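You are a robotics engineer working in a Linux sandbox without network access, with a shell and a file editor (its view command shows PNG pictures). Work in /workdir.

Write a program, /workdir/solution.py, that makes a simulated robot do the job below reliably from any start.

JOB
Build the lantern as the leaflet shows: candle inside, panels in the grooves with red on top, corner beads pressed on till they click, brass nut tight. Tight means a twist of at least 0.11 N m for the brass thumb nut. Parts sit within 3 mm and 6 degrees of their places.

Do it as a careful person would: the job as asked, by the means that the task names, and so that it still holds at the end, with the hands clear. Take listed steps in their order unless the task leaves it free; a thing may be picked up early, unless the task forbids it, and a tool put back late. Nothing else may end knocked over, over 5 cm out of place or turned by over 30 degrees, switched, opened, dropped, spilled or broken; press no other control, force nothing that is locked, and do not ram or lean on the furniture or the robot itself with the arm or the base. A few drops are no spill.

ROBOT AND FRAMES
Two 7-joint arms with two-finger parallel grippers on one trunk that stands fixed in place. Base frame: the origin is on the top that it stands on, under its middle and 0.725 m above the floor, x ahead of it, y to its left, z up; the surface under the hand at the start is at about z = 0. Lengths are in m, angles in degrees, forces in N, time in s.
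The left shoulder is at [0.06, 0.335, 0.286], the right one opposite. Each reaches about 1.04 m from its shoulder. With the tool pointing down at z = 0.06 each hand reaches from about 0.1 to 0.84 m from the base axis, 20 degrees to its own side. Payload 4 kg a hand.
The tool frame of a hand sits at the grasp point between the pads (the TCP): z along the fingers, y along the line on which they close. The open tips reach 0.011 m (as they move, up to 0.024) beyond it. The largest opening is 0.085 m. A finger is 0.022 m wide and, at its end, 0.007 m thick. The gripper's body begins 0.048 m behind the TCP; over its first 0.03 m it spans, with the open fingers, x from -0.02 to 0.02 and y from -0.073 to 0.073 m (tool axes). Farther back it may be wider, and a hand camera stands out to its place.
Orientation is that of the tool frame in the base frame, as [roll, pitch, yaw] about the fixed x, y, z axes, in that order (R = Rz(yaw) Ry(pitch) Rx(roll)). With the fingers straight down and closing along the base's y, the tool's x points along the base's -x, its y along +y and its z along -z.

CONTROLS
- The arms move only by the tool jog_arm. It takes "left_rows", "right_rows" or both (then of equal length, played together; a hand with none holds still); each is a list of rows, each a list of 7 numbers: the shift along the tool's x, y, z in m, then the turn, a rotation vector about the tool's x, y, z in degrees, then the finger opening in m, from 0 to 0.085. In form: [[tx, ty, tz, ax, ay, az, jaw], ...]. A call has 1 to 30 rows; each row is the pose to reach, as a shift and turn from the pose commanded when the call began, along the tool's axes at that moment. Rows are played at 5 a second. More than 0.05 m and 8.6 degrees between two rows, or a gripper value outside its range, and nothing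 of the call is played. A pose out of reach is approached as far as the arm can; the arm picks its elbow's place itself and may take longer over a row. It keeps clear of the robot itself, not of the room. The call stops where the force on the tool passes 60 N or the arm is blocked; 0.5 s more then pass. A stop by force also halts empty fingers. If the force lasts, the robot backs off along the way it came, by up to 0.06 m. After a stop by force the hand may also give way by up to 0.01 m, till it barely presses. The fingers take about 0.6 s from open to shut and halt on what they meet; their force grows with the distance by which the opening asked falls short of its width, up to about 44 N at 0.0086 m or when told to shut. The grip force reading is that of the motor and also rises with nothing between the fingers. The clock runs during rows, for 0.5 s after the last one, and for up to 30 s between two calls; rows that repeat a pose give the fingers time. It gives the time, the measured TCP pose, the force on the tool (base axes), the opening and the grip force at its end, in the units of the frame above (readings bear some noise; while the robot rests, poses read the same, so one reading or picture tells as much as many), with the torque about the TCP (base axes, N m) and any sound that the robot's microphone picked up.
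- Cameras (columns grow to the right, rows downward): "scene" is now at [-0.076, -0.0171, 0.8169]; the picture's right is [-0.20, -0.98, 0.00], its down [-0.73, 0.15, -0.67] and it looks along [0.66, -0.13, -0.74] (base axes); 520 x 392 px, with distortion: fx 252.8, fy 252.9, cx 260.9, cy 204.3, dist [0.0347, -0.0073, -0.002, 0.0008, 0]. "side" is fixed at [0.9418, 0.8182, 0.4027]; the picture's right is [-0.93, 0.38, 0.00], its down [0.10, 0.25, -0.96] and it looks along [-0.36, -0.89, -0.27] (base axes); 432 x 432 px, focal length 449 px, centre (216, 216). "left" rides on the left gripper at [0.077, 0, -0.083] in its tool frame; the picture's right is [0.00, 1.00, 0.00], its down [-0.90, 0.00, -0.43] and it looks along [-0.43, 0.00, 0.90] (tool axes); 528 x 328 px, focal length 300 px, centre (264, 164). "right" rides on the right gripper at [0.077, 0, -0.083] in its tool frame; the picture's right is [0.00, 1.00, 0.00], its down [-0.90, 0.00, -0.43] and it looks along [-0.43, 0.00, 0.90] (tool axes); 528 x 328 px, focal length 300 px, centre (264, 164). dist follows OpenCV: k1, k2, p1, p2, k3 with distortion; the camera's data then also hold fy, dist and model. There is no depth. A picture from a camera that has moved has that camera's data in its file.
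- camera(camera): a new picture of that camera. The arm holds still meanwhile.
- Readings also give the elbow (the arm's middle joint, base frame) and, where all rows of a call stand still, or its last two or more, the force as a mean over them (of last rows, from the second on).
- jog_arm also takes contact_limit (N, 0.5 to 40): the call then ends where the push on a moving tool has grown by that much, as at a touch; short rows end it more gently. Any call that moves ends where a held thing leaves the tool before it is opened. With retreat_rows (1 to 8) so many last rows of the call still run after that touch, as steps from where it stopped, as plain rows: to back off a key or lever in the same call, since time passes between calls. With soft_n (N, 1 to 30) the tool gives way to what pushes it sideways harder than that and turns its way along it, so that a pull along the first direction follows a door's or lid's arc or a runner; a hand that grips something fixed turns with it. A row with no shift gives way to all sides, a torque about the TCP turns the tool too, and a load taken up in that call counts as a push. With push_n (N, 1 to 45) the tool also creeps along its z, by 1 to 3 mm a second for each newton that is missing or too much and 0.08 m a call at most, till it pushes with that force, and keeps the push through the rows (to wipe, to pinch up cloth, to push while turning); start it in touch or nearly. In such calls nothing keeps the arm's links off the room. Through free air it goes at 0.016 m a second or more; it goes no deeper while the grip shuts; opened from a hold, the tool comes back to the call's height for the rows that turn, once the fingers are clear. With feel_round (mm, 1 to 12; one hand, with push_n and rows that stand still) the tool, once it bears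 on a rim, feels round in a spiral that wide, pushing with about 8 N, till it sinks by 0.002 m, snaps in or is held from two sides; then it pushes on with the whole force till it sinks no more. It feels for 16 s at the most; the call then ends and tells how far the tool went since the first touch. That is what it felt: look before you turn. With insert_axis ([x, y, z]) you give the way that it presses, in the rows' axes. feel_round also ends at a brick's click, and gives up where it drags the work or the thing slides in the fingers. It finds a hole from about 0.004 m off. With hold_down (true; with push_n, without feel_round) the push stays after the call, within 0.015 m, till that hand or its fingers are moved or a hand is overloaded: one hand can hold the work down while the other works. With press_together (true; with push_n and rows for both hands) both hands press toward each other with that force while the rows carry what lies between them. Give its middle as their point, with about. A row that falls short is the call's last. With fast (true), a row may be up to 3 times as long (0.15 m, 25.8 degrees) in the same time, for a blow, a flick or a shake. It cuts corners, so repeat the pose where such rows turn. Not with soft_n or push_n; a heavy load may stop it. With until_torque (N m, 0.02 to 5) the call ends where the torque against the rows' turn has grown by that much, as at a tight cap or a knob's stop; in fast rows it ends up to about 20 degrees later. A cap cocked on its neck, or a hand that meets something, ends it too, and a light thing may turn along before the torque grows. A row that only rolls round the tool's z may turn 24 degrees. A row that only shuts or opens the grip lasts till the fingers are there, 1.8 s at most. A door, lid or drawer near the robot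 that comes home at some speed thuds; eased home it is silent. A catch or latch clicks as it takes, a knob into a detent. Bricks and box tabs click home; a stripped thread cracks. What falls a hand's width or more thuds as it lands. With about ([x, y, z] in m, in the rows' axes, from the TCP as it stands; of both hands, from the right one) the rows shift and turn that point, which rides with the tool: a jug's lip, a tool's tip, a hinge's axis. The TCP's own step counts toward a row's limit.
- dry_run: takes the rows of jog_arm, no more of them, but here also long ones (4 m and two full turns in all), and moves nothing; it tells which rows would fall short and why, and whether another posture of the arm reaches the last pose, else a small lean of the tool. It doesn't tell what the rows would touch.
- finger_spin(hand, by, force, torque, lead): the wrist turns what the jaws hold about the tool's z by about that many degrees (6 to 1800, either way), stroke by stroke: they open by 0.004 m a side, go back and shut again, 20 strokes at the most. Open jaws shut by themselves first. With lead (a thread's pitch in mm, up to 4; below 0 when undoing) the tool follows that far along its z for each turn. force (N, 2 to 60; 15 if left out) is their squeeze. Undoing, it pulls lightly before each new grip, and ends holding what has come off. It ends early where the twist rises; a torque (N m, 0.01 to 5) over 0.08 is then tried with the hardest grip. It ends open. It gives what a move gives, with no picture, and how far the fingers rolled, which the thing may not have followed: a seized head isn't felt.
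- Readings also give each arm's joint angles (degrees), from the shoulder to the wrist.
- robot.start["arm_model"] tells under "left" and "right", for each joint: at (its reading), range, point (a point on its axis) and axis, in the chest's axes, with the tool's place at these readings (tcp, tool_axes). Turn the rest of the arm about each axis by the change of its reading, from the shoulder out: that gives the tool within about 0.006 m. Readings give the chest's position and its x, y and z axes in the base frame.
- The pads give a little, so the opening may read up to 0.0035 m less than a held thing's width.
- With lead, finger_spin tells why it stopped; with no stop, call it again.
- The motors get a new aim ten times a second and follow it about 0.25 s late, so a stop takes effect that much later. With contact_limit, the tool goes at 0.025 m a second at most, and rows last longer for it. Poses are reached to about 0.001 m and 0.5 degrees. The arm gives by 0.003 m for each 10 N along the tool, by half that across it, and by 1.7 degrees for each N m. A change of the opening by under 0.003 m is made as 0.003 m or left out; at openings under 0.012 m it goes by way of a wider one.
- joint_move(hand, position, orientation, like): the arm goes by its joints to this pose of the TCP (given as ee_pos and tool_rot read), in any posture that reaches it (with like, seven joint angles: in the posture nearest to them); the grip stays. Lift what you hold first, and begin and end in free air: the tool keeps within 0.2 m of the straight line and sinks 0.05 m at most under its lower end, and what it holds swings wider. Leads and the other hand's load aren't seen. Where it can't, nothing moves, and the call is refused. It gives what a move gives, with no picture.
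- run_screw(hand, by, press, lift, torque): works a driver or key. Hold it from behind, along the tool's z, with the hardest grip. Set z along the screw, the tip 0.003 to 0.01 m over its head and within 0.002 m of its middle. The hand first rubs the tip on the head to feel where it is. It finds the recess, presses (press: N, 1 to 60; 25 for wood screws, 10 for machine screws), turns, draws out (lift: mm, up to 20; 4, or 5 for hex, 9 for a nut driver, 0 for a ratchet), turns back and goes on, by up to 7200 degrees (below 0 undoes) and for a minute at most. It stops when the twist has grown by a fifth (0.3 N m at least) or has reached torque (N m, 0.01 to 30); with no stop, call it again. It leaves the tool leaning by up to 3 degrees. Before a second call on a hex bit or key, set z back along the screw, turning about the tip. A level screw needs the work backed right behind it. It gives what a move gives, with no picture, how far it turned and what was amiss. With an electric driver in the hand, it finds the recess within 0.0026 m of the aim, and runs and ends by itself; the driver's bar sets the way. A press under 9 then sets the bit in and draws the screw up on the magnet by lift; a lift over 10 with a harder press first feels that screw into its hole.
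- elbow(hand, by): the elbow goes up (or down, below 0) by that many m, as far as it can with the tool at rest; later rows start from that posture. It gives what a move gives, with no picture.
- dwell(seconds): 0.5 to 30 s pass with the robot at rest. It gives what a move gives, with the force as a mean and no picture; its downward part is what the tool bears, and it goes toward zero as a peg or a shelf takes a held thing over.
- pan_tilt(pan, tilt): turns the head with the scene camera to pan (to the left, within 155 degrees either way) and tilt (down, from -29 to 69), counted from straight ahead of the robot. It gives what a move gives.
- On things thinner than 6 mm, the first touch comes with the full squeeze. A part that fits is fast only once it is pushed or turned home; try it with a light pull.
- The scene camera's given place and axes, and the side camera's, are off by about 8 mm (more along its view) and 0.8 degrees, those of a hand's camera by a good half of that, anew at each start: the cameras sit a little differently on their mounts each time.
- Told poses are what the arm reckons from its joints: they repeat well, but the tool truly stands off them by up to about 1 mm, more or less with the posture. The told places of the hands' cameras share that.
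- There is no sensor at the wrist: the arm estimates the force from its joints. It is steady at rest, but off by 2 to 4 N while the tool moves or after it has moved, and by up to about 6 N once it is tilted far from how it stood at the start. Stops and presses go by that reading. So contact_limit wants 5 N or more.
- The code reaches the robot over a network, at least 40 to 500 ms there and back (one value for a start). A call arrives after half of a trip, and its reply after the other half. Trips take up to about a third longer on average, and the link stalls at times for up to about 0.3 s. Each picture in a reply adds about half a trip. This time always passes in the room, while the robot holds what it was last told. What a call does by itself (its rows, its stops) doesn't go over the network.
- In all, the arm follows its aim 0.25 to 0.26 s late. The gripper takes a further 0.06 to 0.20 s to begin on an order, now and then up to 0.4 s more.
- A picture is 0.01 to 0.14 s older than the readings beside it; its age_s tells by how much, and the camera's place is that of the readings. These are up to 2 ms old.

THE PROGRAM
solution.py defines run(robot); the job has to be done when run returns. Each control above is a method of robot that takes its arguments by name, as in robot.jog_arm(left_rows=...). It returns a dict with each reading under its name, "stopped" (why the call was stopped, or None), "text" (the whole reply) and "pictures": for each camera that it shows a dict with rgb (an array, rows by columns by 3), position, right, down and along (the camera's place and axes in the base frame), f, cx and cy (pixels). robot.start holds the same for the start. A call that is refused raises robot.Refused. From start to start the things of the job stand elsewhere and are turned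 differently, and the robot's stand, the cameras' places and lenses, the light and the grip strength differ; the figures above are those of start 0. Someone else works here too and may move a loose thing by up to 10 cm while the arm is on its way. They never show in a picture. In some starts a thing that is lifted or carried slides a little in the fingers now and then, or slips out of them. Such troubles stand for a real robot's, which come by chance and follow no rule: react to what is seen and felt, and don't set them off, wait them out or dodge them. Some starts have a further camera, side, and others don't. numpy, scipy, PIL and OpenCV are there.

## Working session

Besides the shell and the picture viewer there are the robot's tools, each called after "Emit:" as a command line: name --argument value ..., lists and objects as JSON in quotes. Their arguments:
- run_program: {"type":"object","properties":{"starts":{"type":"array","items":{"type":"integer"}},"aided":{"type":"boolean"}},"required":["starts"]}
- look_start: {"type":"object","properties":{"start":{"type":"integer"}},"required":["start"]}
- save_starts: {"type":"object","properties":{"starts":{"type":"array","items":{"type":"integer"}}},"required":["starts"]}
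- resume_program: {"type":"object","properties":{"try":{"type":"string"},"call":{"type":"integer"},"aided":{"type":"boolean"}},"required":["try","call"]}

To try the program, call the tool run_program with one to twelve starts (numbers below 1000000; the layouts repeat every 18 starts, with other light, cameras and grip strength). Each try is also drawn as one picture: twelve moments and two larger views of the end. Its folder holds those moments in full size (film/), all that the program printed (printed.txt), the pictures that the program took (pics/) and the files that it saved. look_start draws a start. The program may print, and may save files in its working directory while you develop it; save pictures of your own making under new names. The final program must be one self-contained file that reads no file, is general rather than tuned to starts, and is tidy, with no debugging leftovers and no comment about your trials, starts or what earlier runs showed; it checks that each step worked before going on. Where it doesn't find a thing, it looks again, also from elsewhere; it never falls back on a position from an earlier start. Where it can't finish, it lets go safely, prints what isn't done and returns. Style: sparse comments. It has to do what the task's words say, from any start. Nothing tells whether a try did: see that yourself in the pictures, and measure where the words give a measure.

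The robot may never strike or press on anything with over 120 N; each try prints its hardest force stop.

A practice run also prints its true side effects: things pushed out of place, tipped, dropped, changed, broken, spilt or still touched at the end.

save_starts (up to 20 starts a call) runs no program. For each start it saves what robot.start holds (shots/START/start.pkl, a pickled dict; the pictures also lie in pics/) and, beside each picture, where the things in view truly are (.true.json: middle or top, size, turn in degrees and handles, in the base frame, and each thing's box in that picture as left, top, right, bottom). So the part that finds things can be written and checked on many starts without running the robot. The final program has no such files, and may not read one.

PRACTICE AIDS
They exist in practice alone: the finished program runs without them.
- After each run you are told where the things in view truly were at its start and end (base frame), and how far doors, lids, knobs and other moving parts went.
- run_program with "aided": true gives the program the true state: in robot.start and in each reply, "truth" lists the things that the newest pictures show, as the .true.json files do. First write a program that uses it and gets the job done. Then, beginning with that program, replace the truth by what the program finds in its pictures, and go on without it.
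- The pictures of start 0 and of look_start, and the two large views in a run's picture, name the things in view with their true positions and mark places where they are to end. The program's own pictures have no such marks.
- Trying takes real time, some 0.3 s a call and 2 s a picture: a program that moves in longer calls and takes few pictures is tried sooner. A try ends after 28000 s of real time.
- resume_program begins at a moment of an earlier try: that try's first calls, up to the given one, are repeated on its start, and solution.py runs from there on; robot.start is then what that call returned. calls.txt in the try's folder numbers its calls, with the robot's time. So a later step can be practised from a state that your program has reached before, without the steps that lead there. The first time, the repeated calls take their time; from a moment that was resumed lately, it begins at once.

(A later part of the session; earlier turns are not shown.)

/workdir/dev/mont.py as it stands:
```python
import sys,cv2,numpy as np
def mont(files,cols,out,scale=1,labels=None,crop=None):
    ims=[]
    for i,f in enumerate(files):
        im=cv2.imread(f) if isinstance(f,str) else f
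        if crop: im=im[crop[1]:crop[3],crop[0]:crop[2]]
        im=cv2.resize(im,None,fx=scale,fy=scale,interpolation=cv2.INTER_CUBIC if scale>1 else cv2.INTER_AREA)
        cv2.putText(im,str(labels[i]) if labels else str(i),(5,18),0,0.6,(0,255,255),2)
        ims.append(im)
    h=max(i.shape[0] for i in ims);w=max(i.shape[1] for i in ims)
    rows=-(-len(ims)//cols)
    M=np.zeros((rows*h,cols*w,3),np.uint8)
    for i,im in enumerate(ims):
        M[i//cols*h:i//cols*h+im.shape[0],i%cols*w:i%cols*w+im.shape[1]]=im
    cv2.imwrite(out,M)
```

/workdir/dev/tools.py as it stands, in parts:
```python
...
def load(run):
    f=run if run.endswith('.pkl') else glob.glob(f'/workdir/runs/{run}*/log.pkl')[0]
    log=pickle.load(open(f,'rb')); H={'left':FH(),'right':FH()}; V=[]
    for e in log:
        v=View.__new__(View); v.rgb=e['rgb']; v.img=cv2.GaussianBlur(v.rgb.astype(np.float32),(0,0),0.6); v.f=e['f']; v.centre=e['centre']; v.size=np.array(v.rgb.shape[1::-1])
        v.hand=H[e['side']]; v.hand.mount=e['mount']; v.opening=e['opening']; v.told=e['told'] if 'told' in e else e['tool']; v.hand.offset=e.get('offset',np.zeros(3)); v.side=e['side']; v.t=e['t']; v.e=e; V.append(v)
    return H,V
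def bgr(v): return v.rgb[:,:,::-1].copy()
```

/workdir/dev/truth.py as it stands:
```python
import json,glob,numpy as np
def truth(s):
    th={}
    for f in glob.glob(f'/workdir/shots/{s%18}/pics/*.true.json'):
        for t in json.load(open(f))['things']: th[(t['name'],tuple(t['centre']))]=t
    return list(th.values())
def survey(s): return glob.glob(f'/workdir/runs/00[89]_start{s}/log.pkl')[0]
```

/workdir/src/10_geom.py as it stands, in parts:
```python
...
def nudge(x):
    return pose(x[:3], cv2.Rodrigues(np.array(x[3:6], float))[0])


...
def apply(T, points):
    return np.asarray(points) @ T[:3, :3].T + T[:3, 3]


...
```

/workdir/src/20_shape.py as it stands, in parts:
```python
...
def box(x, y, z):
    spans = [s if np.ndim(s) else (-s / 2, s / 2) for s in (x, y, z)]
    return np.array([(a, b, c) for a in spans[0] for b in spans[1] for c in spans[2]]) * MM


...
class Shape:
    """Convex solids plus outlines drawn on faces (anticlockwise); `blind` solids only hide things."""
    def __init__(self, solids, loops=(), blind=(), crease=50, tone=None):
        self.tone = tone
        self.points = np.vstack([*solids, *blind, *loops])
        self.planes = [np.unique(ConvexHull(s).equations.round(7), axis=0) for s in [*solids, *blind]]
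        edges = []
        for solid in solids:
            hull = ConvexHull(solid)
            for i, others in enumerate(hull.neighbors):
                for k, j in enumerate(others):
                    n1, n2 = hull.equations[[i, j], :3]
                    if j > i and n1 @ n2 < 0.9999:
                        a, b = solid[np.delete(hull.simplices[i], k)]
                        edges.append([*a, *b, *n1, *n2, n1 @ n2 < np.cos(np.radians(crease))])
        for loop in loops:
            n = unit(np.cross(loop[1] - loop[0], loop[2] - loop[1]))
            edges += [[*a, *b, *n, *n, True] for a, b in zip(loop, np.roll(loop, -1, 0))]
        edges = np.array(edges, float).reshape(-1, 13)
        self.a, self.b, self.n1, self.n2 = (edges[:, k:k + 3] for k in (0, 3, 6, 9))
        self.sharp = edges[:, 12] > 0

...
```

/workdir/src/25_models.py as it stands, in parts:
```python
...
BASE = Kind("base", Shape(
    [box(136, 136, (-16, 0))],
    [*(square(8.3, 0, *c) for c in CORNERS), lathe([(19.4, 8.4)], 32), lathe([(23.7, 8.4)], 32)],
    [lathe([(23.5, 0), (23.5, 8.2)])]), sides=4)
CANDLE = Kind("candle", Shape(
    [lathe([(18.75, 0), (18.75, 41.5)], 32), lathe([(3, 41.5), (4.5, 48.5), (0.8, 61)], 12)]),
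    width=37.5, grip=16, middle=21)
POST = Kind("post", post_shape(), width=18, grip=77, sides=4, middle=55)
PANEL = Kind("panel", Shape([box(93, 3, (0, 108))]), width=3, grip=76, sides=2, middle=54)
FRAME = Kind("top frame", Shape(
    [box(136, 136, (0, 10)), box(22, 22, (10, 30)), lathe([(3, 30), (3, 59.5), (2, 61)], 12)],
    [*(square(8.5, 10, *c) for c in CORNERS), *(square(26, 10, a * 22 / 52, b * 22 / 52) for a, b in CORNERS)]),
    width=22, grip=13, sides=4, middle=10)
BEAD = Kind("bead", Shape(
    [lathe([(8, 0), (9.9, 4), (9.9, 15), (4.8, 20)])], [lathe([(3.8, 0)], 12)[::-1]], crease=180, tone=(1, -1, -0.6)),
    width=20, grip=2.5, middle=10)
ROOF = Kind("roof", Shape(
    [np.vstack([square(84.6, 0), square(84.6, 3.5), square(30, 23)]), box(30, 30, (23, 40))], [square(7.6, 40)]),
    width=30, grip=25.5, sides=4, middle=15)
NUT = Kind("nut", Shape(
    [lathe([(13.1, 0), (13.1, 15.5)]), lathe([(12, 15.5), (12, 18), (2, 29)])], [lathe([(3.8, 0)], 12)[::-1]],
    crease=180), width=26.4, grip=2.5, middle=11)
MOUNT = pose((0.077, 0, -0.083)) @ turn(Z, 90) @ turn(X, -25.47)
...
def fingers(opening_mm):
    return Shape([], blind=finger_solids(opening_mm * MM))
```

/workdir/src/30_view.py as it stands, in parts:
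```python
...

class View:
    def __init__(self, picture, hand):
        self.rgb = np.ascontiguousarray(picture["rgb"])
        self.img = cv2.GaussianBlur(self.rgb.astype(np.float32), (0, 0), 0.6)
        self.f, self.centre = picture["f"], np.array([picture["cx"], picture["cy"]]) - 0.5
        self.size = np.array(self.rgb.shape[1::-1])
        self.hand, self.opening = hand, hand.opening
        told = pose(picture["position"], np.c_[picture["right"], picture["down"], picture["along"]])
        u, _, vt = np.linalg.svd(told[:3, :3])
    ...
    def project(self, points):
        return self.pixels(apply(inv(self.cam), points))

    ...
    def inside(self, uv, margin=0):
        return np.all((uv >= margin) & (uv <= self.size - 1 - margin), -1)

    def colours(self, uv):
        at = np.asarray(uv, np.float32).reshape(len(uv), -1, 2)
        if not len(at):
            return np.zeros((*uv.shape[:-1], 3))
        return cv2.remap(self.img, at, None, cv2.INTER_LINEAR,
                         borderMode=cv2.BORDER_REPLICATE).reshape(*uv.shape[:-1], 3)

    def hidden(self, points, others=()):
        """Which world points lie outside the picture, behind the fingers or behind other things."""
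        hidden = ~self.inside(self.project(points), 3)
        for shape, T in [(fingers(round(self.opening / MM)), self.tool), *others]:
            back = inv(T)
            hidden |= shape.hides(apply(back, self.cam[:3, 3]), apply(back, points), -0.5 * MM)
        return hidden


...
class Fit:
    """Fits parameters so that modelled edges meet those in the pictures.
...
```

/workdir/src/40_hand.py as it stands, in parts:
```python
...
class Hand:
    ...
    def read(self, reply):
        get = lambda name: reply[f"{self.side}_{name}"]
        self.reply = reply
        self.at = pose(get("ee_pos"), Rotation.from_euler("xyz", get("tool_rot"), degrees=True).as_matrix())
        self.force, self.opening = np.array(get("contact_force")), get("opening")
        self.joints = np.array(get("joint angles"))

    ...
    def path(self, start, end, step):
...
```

View /workdir/v/a.png

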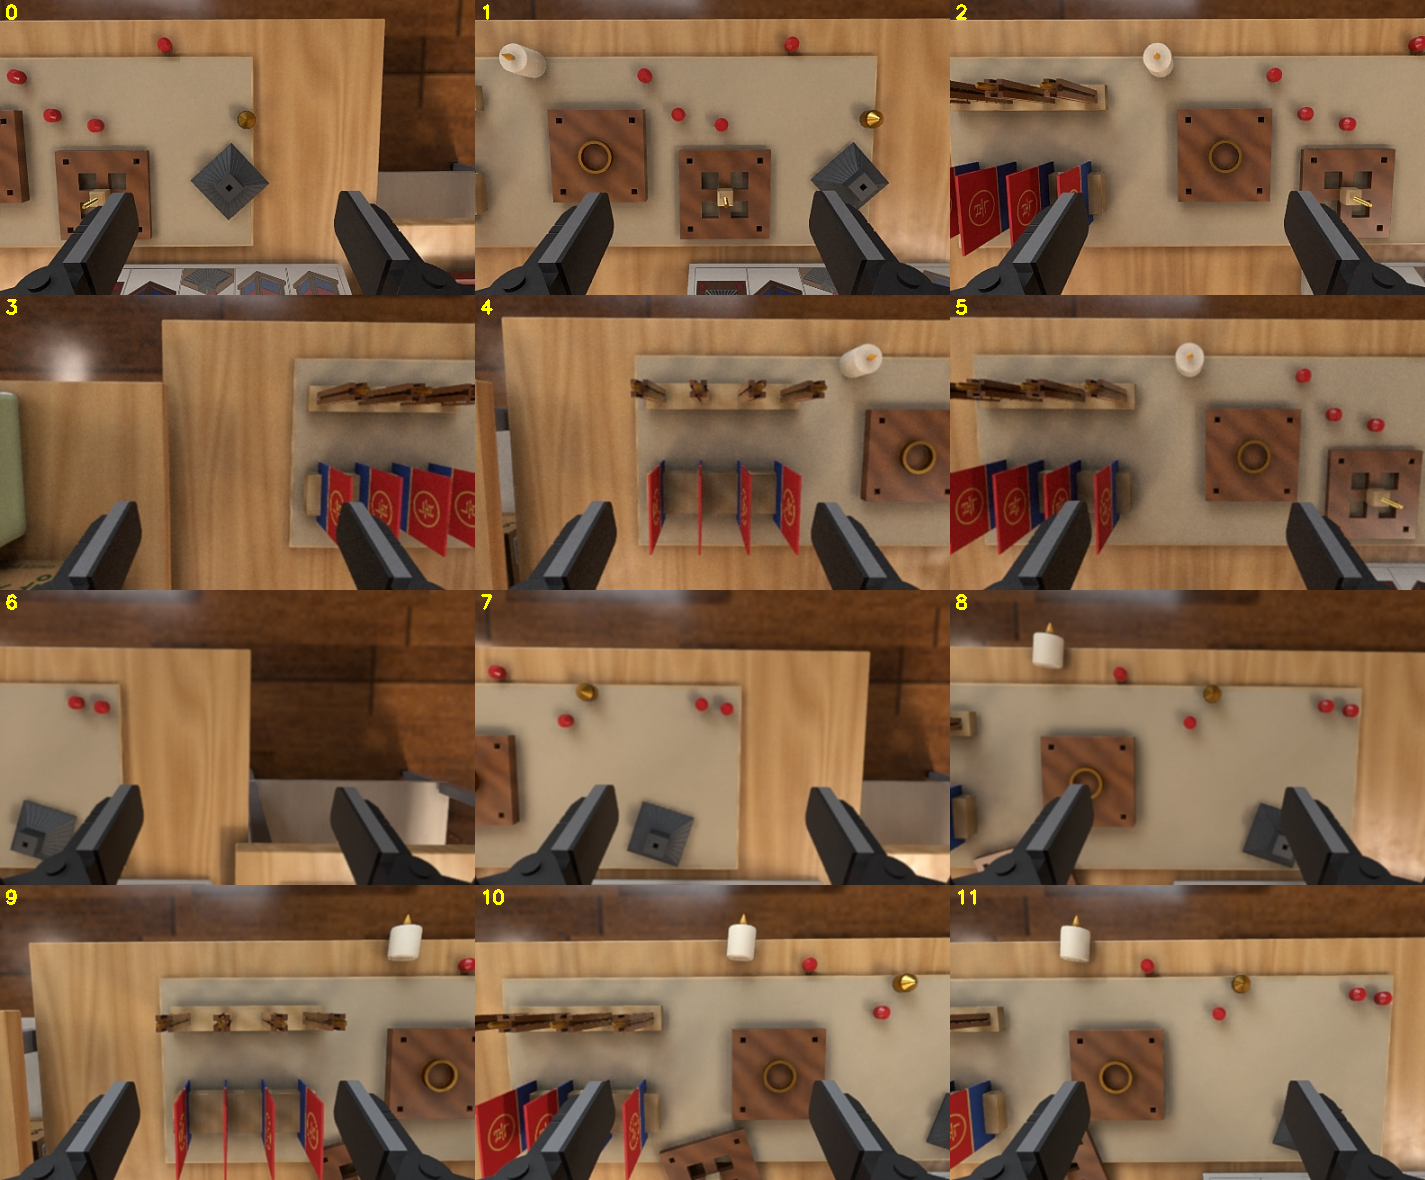

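```bash
cd /workdir; python3 - <<'E'
import sys; sys.path.insert(0,'dev')
from tools import *
from truth import *
ims=[];lab=[]
for s in range(18,36):
    H,V=load(survey(s)); ims+=[bgr(V[1]),bgr(V[4])]; lab+=[s,s]
mont(ims,6,'v/a.png',scale=0.55,labels=lab)
E
```

```text
(no output)
```

View /workdir/v/a.png

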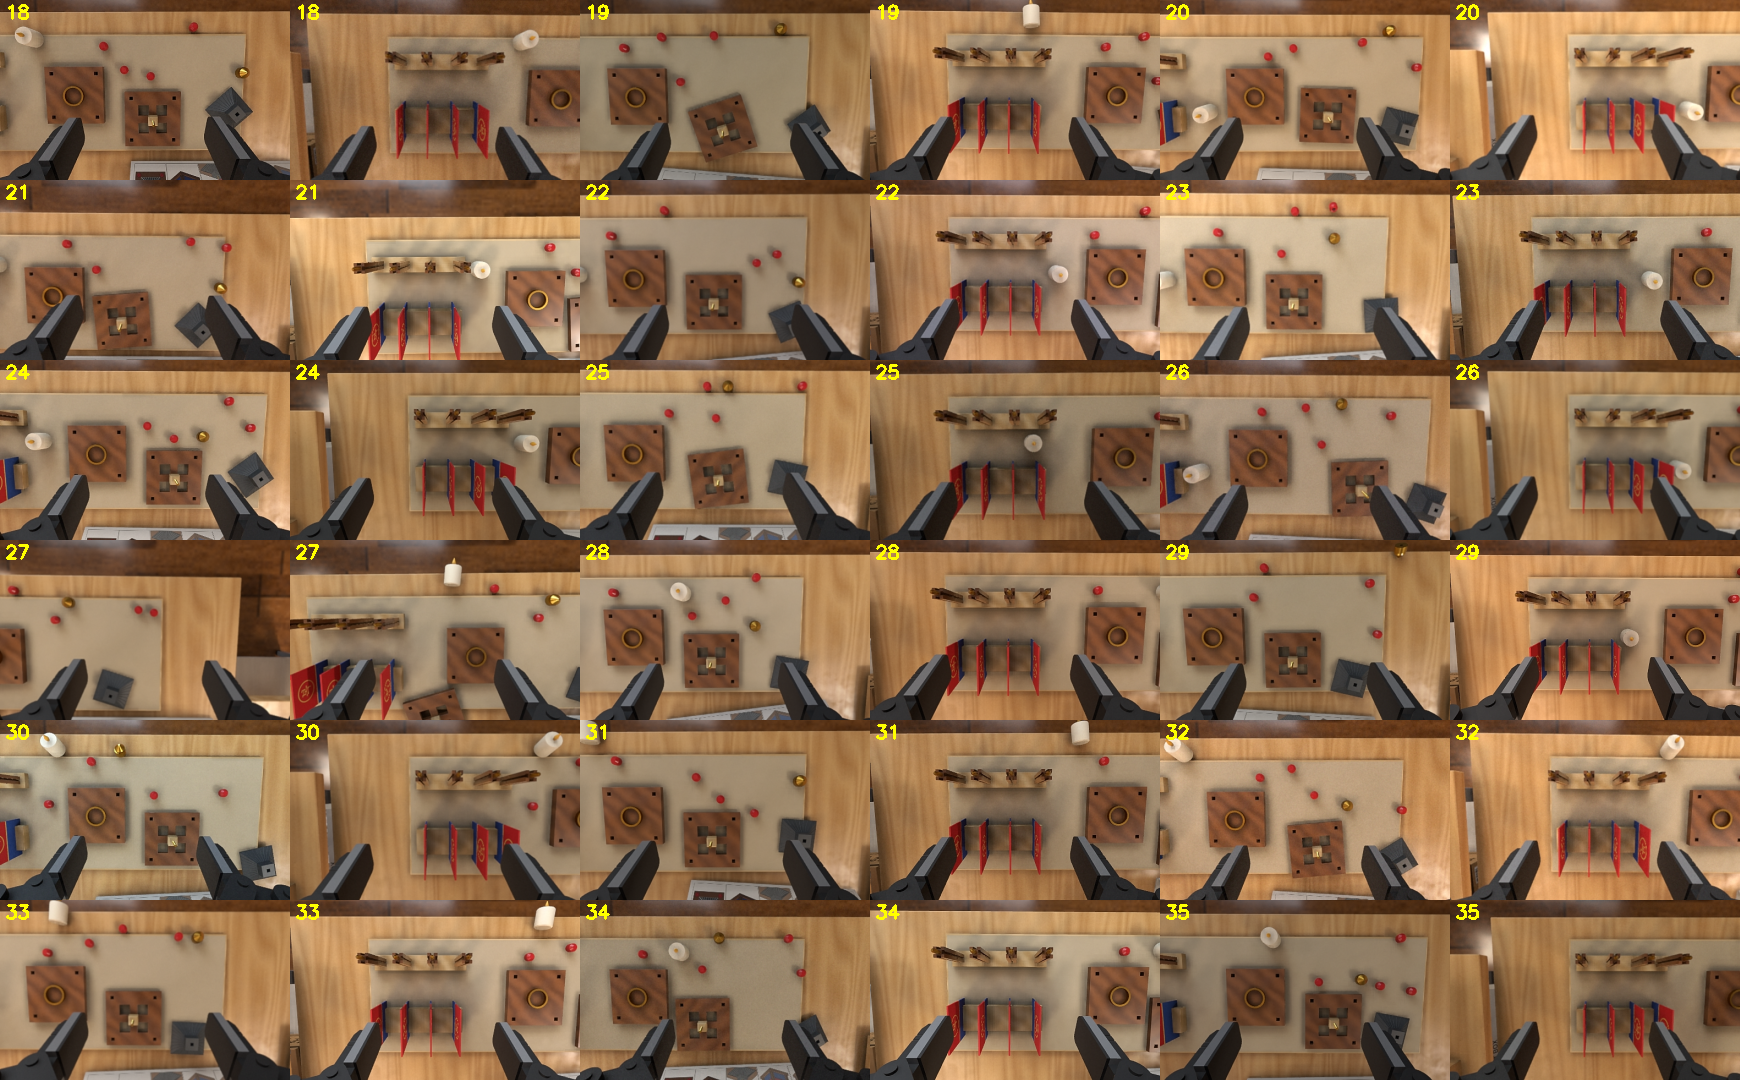

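```bash
cd /workdir; python3 - <<'E'
import sys; sys.path.insert(0,'dev')
from tools import *
from truth import *
st=pickle.load(open('shots/0/start.pkl','rb'))
print([k for k in st])
for h in ('left','right'):
    m=st['arm_model'][h]
    for k,v in m.items():
        if isinstance(v,list) and isinstance(v[0],dict):
            for j in v: print('  ',j)
        else: print(k,v)
for s in (18,20,21,25,27,35):
    H,V=load(survey(s)); o=[]
    for v in V:
        p=v.img.reshape(-1,3); lo,hi=np.percentile(p[:,2],(80,93)); o.append(np.median(p[(p[:,2]>=lo)&(p[:,2]<=hi)],0).astype(int).tolist())
    print(s,o)
E
```

```text
['stopped', 'text', 't', 'left_ee_pos', 'left_tool_rot', 'left_contact_force', 'left_wrist_torque', 'left_opening', 'left_grasp_force', 'left_joint angles', 'left_elbow', 'right_ee_pos', 'right_tool_rot', 'right_contact_force', 'right_wrist_torque', 'right_opening', 'right_grasp_force', 'right_joint angles', 'right_elbow', 'chest position', 'chest axes', 'head pan, tilt', 'pictures', 'arm_model']
at [0.67, 22.1, -39.53, 85.37, 14.18, 77.53, 138.81]
range [[-175.0, 175.0], [-126.0, 126.0], [-175.0, 175.0], [2.0, 145.0], [-175.0, 175.0], [-117.0, 117.0], [-175.0, 175.0]]
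point [[0.06, 0.33, -0.1283], [0.0601, 0.3354, 0.0], [0.1393, 0.3408, 0.195], [0.2146, 0.335, 0.3914], [0.3641, 0.1961, 0.3482], [0.4418, 0.1279, 0.3255], [0.4419, 0.1276, 0.1581]]
axis [[0.0, 0.0, -1.0], [0.0116, 0.9999, 0.0], [0.3762, -0.0044, 0.9265], [0.5987, 0.7644, -0.2395], [0.7352, -0.643, -0.2145], [0.6583, 0.7528, -0.0002], [0.0009, -0.0011, -1.0]]
slides [False, False, False, False, False, False, False]
tcp [0.442, 0.1274, 0.016]
tool_axes [[-1.0, -0.0004, -0.0009], [-0.0004, 1.0, -0.0011], [0.0009, -0.0011, -1.0]]
at [-37.69, 37.99, -80.96, 89.61, 37.61, 84.72, 135.02]
range [[-175.0, 175.0], [-126.0, 126.0], [-175.0, 175.0], [2.0, 145.0], [-175.0, 175.0], [-117.0, 117.0], [-175.0, 175.0]]
point [[0.06, -0.33, -0.1283], [0.0567, -0.3343, 0.0], [0.1553, -0.4185, 0.1658], [0.2545, -0.4938, 0.3355], [0.3981, -0.3434, 0.3204], [0.4727, -0.2688, 0.3107], [0.4726, -0.2686, 0.1432]]
axis [[0.0, 0.0, 1.0], [0.6114, 0.7913, 0.0], [-0.4871, 0.3763, -0.7881], [-0.5199, 0.6002, 0.6079], [-0.7051, -0.7032, 0.0913], [-0.7061, 0.7081, 0.0001], [-0.0004, -0.0006, 1.0]]
slides [False, False, False, False, False, False, False]
tcp [0.4727, -0.2685, 0.0012]
tool_axes [[-1.0, 0.001, -0.0004], [0.001, 1.0, 0.0006], [0.0004, 0.0006, -1.0]]
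18 [[167, 142, 112], [162, 138, 109], [164, 140, 110], [162, 122, 82], [153, 130, 99], [149, 127, 101]]
20 [[184, 156, 121], [191, 163, 128], [187, 159, 125], [232, 181, 121], [215, 183, 134], [218, 188, 148]]
21 [[188, 160, 127], [176, 150, 121], [175, 149, 120], [183, 157, 114], [195, 172, 136], [184, 166, 136]]
25 [[179, 159, 128], [176, 156, 127], [160, 142, 115], [183, 142, 98], [139, 120, 94], [153, 133, 106]]
27 [[162, 138, 102], [173, 149, 118], [160, 138, 111], [153, 135, 105], [172, 153, 125], [173, 153, 125]]
35 [[146, 127, 102], [142, 124, 100], [152, 133, 108], [173, 134, 87], [139, 118, 86], [153, 130, 100]]
```

```bash
cd /workdir; cat >> dev/truth.py <<'E'
def true_things(s,G):
    K={'battery candle':('CANDLE',30.5),'grooved post':('POST',60),'red and blue panel':('PANEL',54),'top frame':('FRAME',30.5),'lantern roof':('ROOF',20),'red corner bead':('BEAD',10),'brass thumb nut':('NUT',14.5)}
    out=[]
    for t in truth(s):
        k,h=K[t['name']]; c=np.array(t['centre'])
        out.append((G[k],G['flat'](c-[0,0,h*1e-3],t['yaw']),t['tilt']))
    p=min((T[:3,3] for k,T,_ in out if k.name=='post'),key=lambda p:p[1])
    return G['flat']((p[0]-.085,p[1]-.190,.025)),out
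E
cat > dev/c1.py <<'E'
from tools import *
from truth import *
res={}
for s in range(18,36):
    H,V=load(survey(s)); B,th=true_things(s,globals())
    for h in H:
        vs=[v for v in V if v.side==h]; hand=H[h]
        use=[(BASE,B)]+[(k,T) for k,T,t in th if t<3 and k in (FRAME,ROOF,POST,PANEL,BEAD)]
        oth=[(k.shape,T) for k,T,t in th if k is PANEL]
        def scene(x):
            hand.mount=MOUNT@nudge(x[:6]); return [(v,k.shape,T,()) for v in vs for k,T in use if v.inside(v.project(T[:3,3]),-30)]
        f=Fit(scene,[.005]*3+[.015]*3,(12,8,5,3,2,2)); scene(f.x)
        res[s,h]=hand.mount.copy(); print(s,h,(f.x*1e3).round(1),round(f.quality,2))
pickle.dump(res,open('/workdir/dev/mounts.pkl','wb'))
E
cd dev; time python3 c1.py | awk 'NR%3==0'
```

```text
Traceback (most recent call last):
  File "/workdir/dev/c1.py", line 12, in <module>
    f=Fit(scene,[.005]*3+[.015]*3,(12,8,5,3,2,2)); scene(f.x)
  File "/workdir/src/30_view.py", line 112, in __init__
    marks = [self.measure(*term, reach) for term in scene(self.x)]
             ~~~~~~~~~~~~^^^^^^^^^^^^^^
  File "/workdir/src/30_view.py", line 138, in measure
    offset, trust = find_edges(view, shape, uv, normals, rim, reach)
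                    ~~~~~~~~~~^^^^^^^^^^^^^^^^^^^^^^^^^^^^^^^^^^^^^^
  File "/workdir/src/30_view.py", line 94, in find_edges
    g = edge_profiles(view, shape, uv, normals, rim, steps)
  File "/workdir/src/30_view.py", line 84, in edge_profiles
    colour = sum(view.colours(line + k * along[:, None]) for k in (-1.0, 0, 1.0)) / 3
             ~~~^^^^^^^^^^^^^^^^^^^^^^^^^^^^^^^^^^^^^^^^^^^^^^^^^^^^^^^^^^^^^^^^^
  File "/workdir/src/30_view.py", line 84, in <genexpr>
    colour = sum(view.colours(line + k * along[:, None]) for k in (-1.0, 0, 1.0)) / 3
                 ~~~~~~~~~~~~^^^^^^^^^^^^^^^^^^^^^^^^^^^
  File "/workdir/src/30_view.py", line 41, in colours
    at = np.asarray(uv, np.float32).reshape(len(uv), -1, 2)
ValueError: cannot reshape array of size 0 into shape (0,newaxis,2)

real	0m0.404s
user	0m0.585s
sys	0m0.025s
```

```bash
cd /workdir; python3 - <<'E'
import re
s=open('src/30_view.py').read()
old=s[s.index("    def colours(self, uv):"):s.index("    def hidden(self")]
new='''    def colours(self, uv):
        return sample(self.img, uv)

'''
s=s.replace(old,new)
s=s.replace("class View:",'''def sample(image, uv):
    """The image's values at a table of pixel positions."""
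    if not uv.size:
        return np.zeros((*uv.shape[:-1], *image.shape[2:]))
    return cv2.remap(image, uv.astype(np.float32), None, cv2.INTER_LINEAR, borderMode=cv2.BORDER_REPLICATE)


class View:''')
open('src/30_view.py','w').write(s)
E
cd dev; time python3 c1.py | awk 'NR%3==0'
```

```text
19 left [ 0.1  2.6 -1.9 -4.2  8.5 -2.6] 0.73
20 right [ 3.1  1.1 -4.6  2.9  3.5  2.9] 0.8
22 left [-1.9  0.9 -5.7  2.9  6.5 -3.7] 0.71
23 right [-4.2 -2.   6.3  2.1  1.5 -3.2] 0.8
25 left [-4.8  1.9 10.   7.6 -0.8  7.1] 0.67
26 right [-2.6 -0.1  4.6  7.3 -3.8 -4.3] 0.76
28 left [ 0.7  2.6  2.9 -2.7  9.5 -4.2] 0.69
29 right [-0.5 -0.4  3.8 -5.3  3.   5.9] 0.82
31 left [-0.3  4.2 -2.5  5.7  0.7  3.5] 0.73
32 right [ 0.2 -4.4 -6.4  2.2  1.5 -0.1] 0.83
34 left [-1.1  4.9  6.   1.7  6.7 -3.3] 0.76
35 right [ 1.5 -0.1  3.2  0.8  2.5 -6.9] 0.8
real	0m9.091s
user	0m9.216s
sys	0m0.068s
```

```bash
cd /workdir; python3 - <<'E'
s=open('src/20_shape.py').read()
s=s.replace("""        self.tone = tone
        self.points = np.vstack([*solids, *blind, *loops])
        self.planes = [np.unique(ConvexHull(s).equations.round(7), axis=0) for s in [*solids, *blind]]
""","""        self.tone, self.solids = tone, [*solids, *blind]
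        self.points = np.vstack(self.solids)
        self.planes = [np.unique(ConvexHull(s).equations.round(7), axis=0) for s in self.solids]
""")
open('src/20_shape.py','w').write(s)
s=open('src/30_view.py').read()
s=s.replace("    def hidden(self, points",'''    def cover(self, things):
        """The pixels that these (shape, pose) pairs cover."""
        mask = np.zeros(self.rgb.shape[:2], np.uint8)
        for shape, T in things:
            for solid in shape.solids:
                uv = np.clip(self.project(apply(T, solid)), -2000, 2000)
                cv2.fillConvexPoly(mask, cv2.convexHull(np.round(uv * 8).astype(np.int32)), 1, shift=3)
        return mask

    def hidden(self, points''')
open('src/30_view.py','w').write(s)
E
cat > dev/c2.py <<'E'
from tools import *
from truth import *
M=pickle.load(open('mounts.pkl','rb'))
D={}; rng=np.random.default_rng(0)
er=lambda m,k=3: cv2.erode(m,np.ones((k,k),np.uint8))>0
di=lambda m,k=3: cv2.dilate(m,np.ones((k,k),np.uint8))>0
def S(*s): return Shape([],blind=list(s))
matS=S(box(290,800,(-17,-16))); matB=S(box(330,860,(-17,-16))); tab=S(box((-190,190),(-480,480),(-26,-25)))
red=S(box(93,3,(52,108))); blue=S(box(93,3,(14,40))); postb=S(box(18,18,(0,108))); rack=S(box(60,60,(0,21))); rack2=S(box(40,66,(-14,0)))
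ims=[]
for s in range(18,36):
    H,V=load(survey(s)); B,th=true_things(s,globals())
    for h in H:
        H[h].mount=M[s,h]; vs=[v for v in V if v.side==h]
        p=np.vstack([v.img[::2,::2].reshape(-1,3) for v in vs]); lo,hi=np.percentile(p[:,2],(80,93)); ref=np.median(p[(p[:,2]>=lo)&(p[:,2]<=hi)],0)
        for v in vs:
            l=np.log((v.img+6)/(ref+6)); F=np.dstack([l[...,1],l[...,0]-l[...,1],l[...,2]-l[...,1]])
            fing=di(v.cover([(fingers(85),v.tool)]),7)
            allm=di(v.cover([(k.shape,T) for k,T,t in th]+[(BASE.shape,B)]+[(rack,T) for k,T,t in th if k is PANEL]+[(rack2,T) for k,T,t in th if k is POST]),5)
            tall=di(v.cover([(k.shape,T) for k,T,t in th if k in(PANEL,POST)]))
            c=lambda sh,K:v.cover([(sh,T) for k,T,t in th if k is K and t<3])
            m=dict(mat=er(v.cover([(matS,B)]))&~allm,table=er(v.cover([(tab,B)]))&~di(v.cover([(matB,B)]))&~allm,
              base=er(v.cover([(BASE.shape,B)]))&~tall,frame=er(c(FRAME.shape,FRAME))&~tall,post=er(c(postb,POST)),red=er(c(red,PANEL)),blue=er(c(blue,PANEL))&~di(c(red,PANEL)),
              rack=(er(c(rack,PANEL))|er(c(rack2,POST)))&~tall,
              **{k.name:er(c(k.shape,k))&~tall for k in (BEAD,NUT,ROOF,CANDLE)})
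            for k,q in m.items():
                f=F[q&~fing]
                if len(f)>20: D.setdefault(k,[]).append(f[rng.integers(0,len(f),300)])
            if s in(20,27) : im=bgr(v); im[cv2.morphologyEx(fing.astype(np.uint8)|v.cover([(matS,B)]),cv2.MORPH_GRADIENT,np.ones((2,2)))>0]=(0,255,0); ims.append(im)
for k in D:
    f=np.vstack(D[k]); D[k]=f; print(k.ljust(7),*[np.percentile(f[:,i],(3,16,50,84,97)) for i in range(3)])
pickle.dump(D,open('colours.pkl','wb'))
mont(ims[::2],3,'../v/a.png')
E
cd dev; python3 c2.py
```

```text
mat     [-0.41 -0.21 -0.02  0.05  0.1 ] [-0.02 -0.01  0.    0.03  0.07] [-0.06 -0.02  0.01  0.04  0.08]
table   [-0.31 -0.16 -0.07  0.02  0.08] [0.1  0.12 0.15 0.17 0.2 ] [-0.28 -0.25 -0.21 -0.16 -0.11]
post    [-2.01 -1.38 -0.94 -0.63 -0.34] [0.13 0.2  0.29 0.41 0.57] [-0.84 -0.48 -0.25 -0.14 -0.05]
red     [-2.23 -1.89 -1.49 -0.92 -0.47] [0.45 0.78 1.31 1.52 1.67] [-0.37 -0.21  0.1   0.2   0.27]
blue    [-2.07 -1.87 -1.32 -1.06 -0.7 ] [-0.45 -0.36 -0.04  0.18  0.46] [0.07 0.38 0.72 0.82 0.88]
rack    [-0.81 -0.61 -0.37 -0.11  0.  ] [-0.03 -0.01  0.08  0.13  0.16] [-0.22 -0.15 -0.07  0.03  0.07]
base    [-1.32 -0.89 -0.68 -0.55 -0.42] [0.17 0.26 0.31 0.33 0.37] [-0.59 -0.25 -0.18 -0.11 -0.02]
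candle  [-0.29 -0.08  0.14  0.27  0.35] [-0.09 -0.05 -0.03  0.01  0.13] [-0.29  0.    0.08  0.11  0.14]
frame   [-1.37 -0.94 -0.68 -0.44 -0.06] [0.03 0.11 0.26 0.32 0.35] [-0.29 -0.21 -0.12 -0.01  0.07]
bead    [-1.52 -1.38 -1.19 -0.88 -0.52] [0.48 0.75 1.07 1.28 1.39] [-0.05  0.04  0.15  0.24  0.28]
nut     [-1.11 -0.89 -0.64 -0.25  0.28] [-0.    0.15  0.25  0.32  0.4 ] [-1.35 -1.01 -0.77 -0.49 -0.25]
roof    [-1.12 -0.97 -0.85 -0.71 -0.52] [-0.17 -0.15 -0.11 -0.07 -0.01] [0.05 0.14 0.19 0.24 0.26]
```

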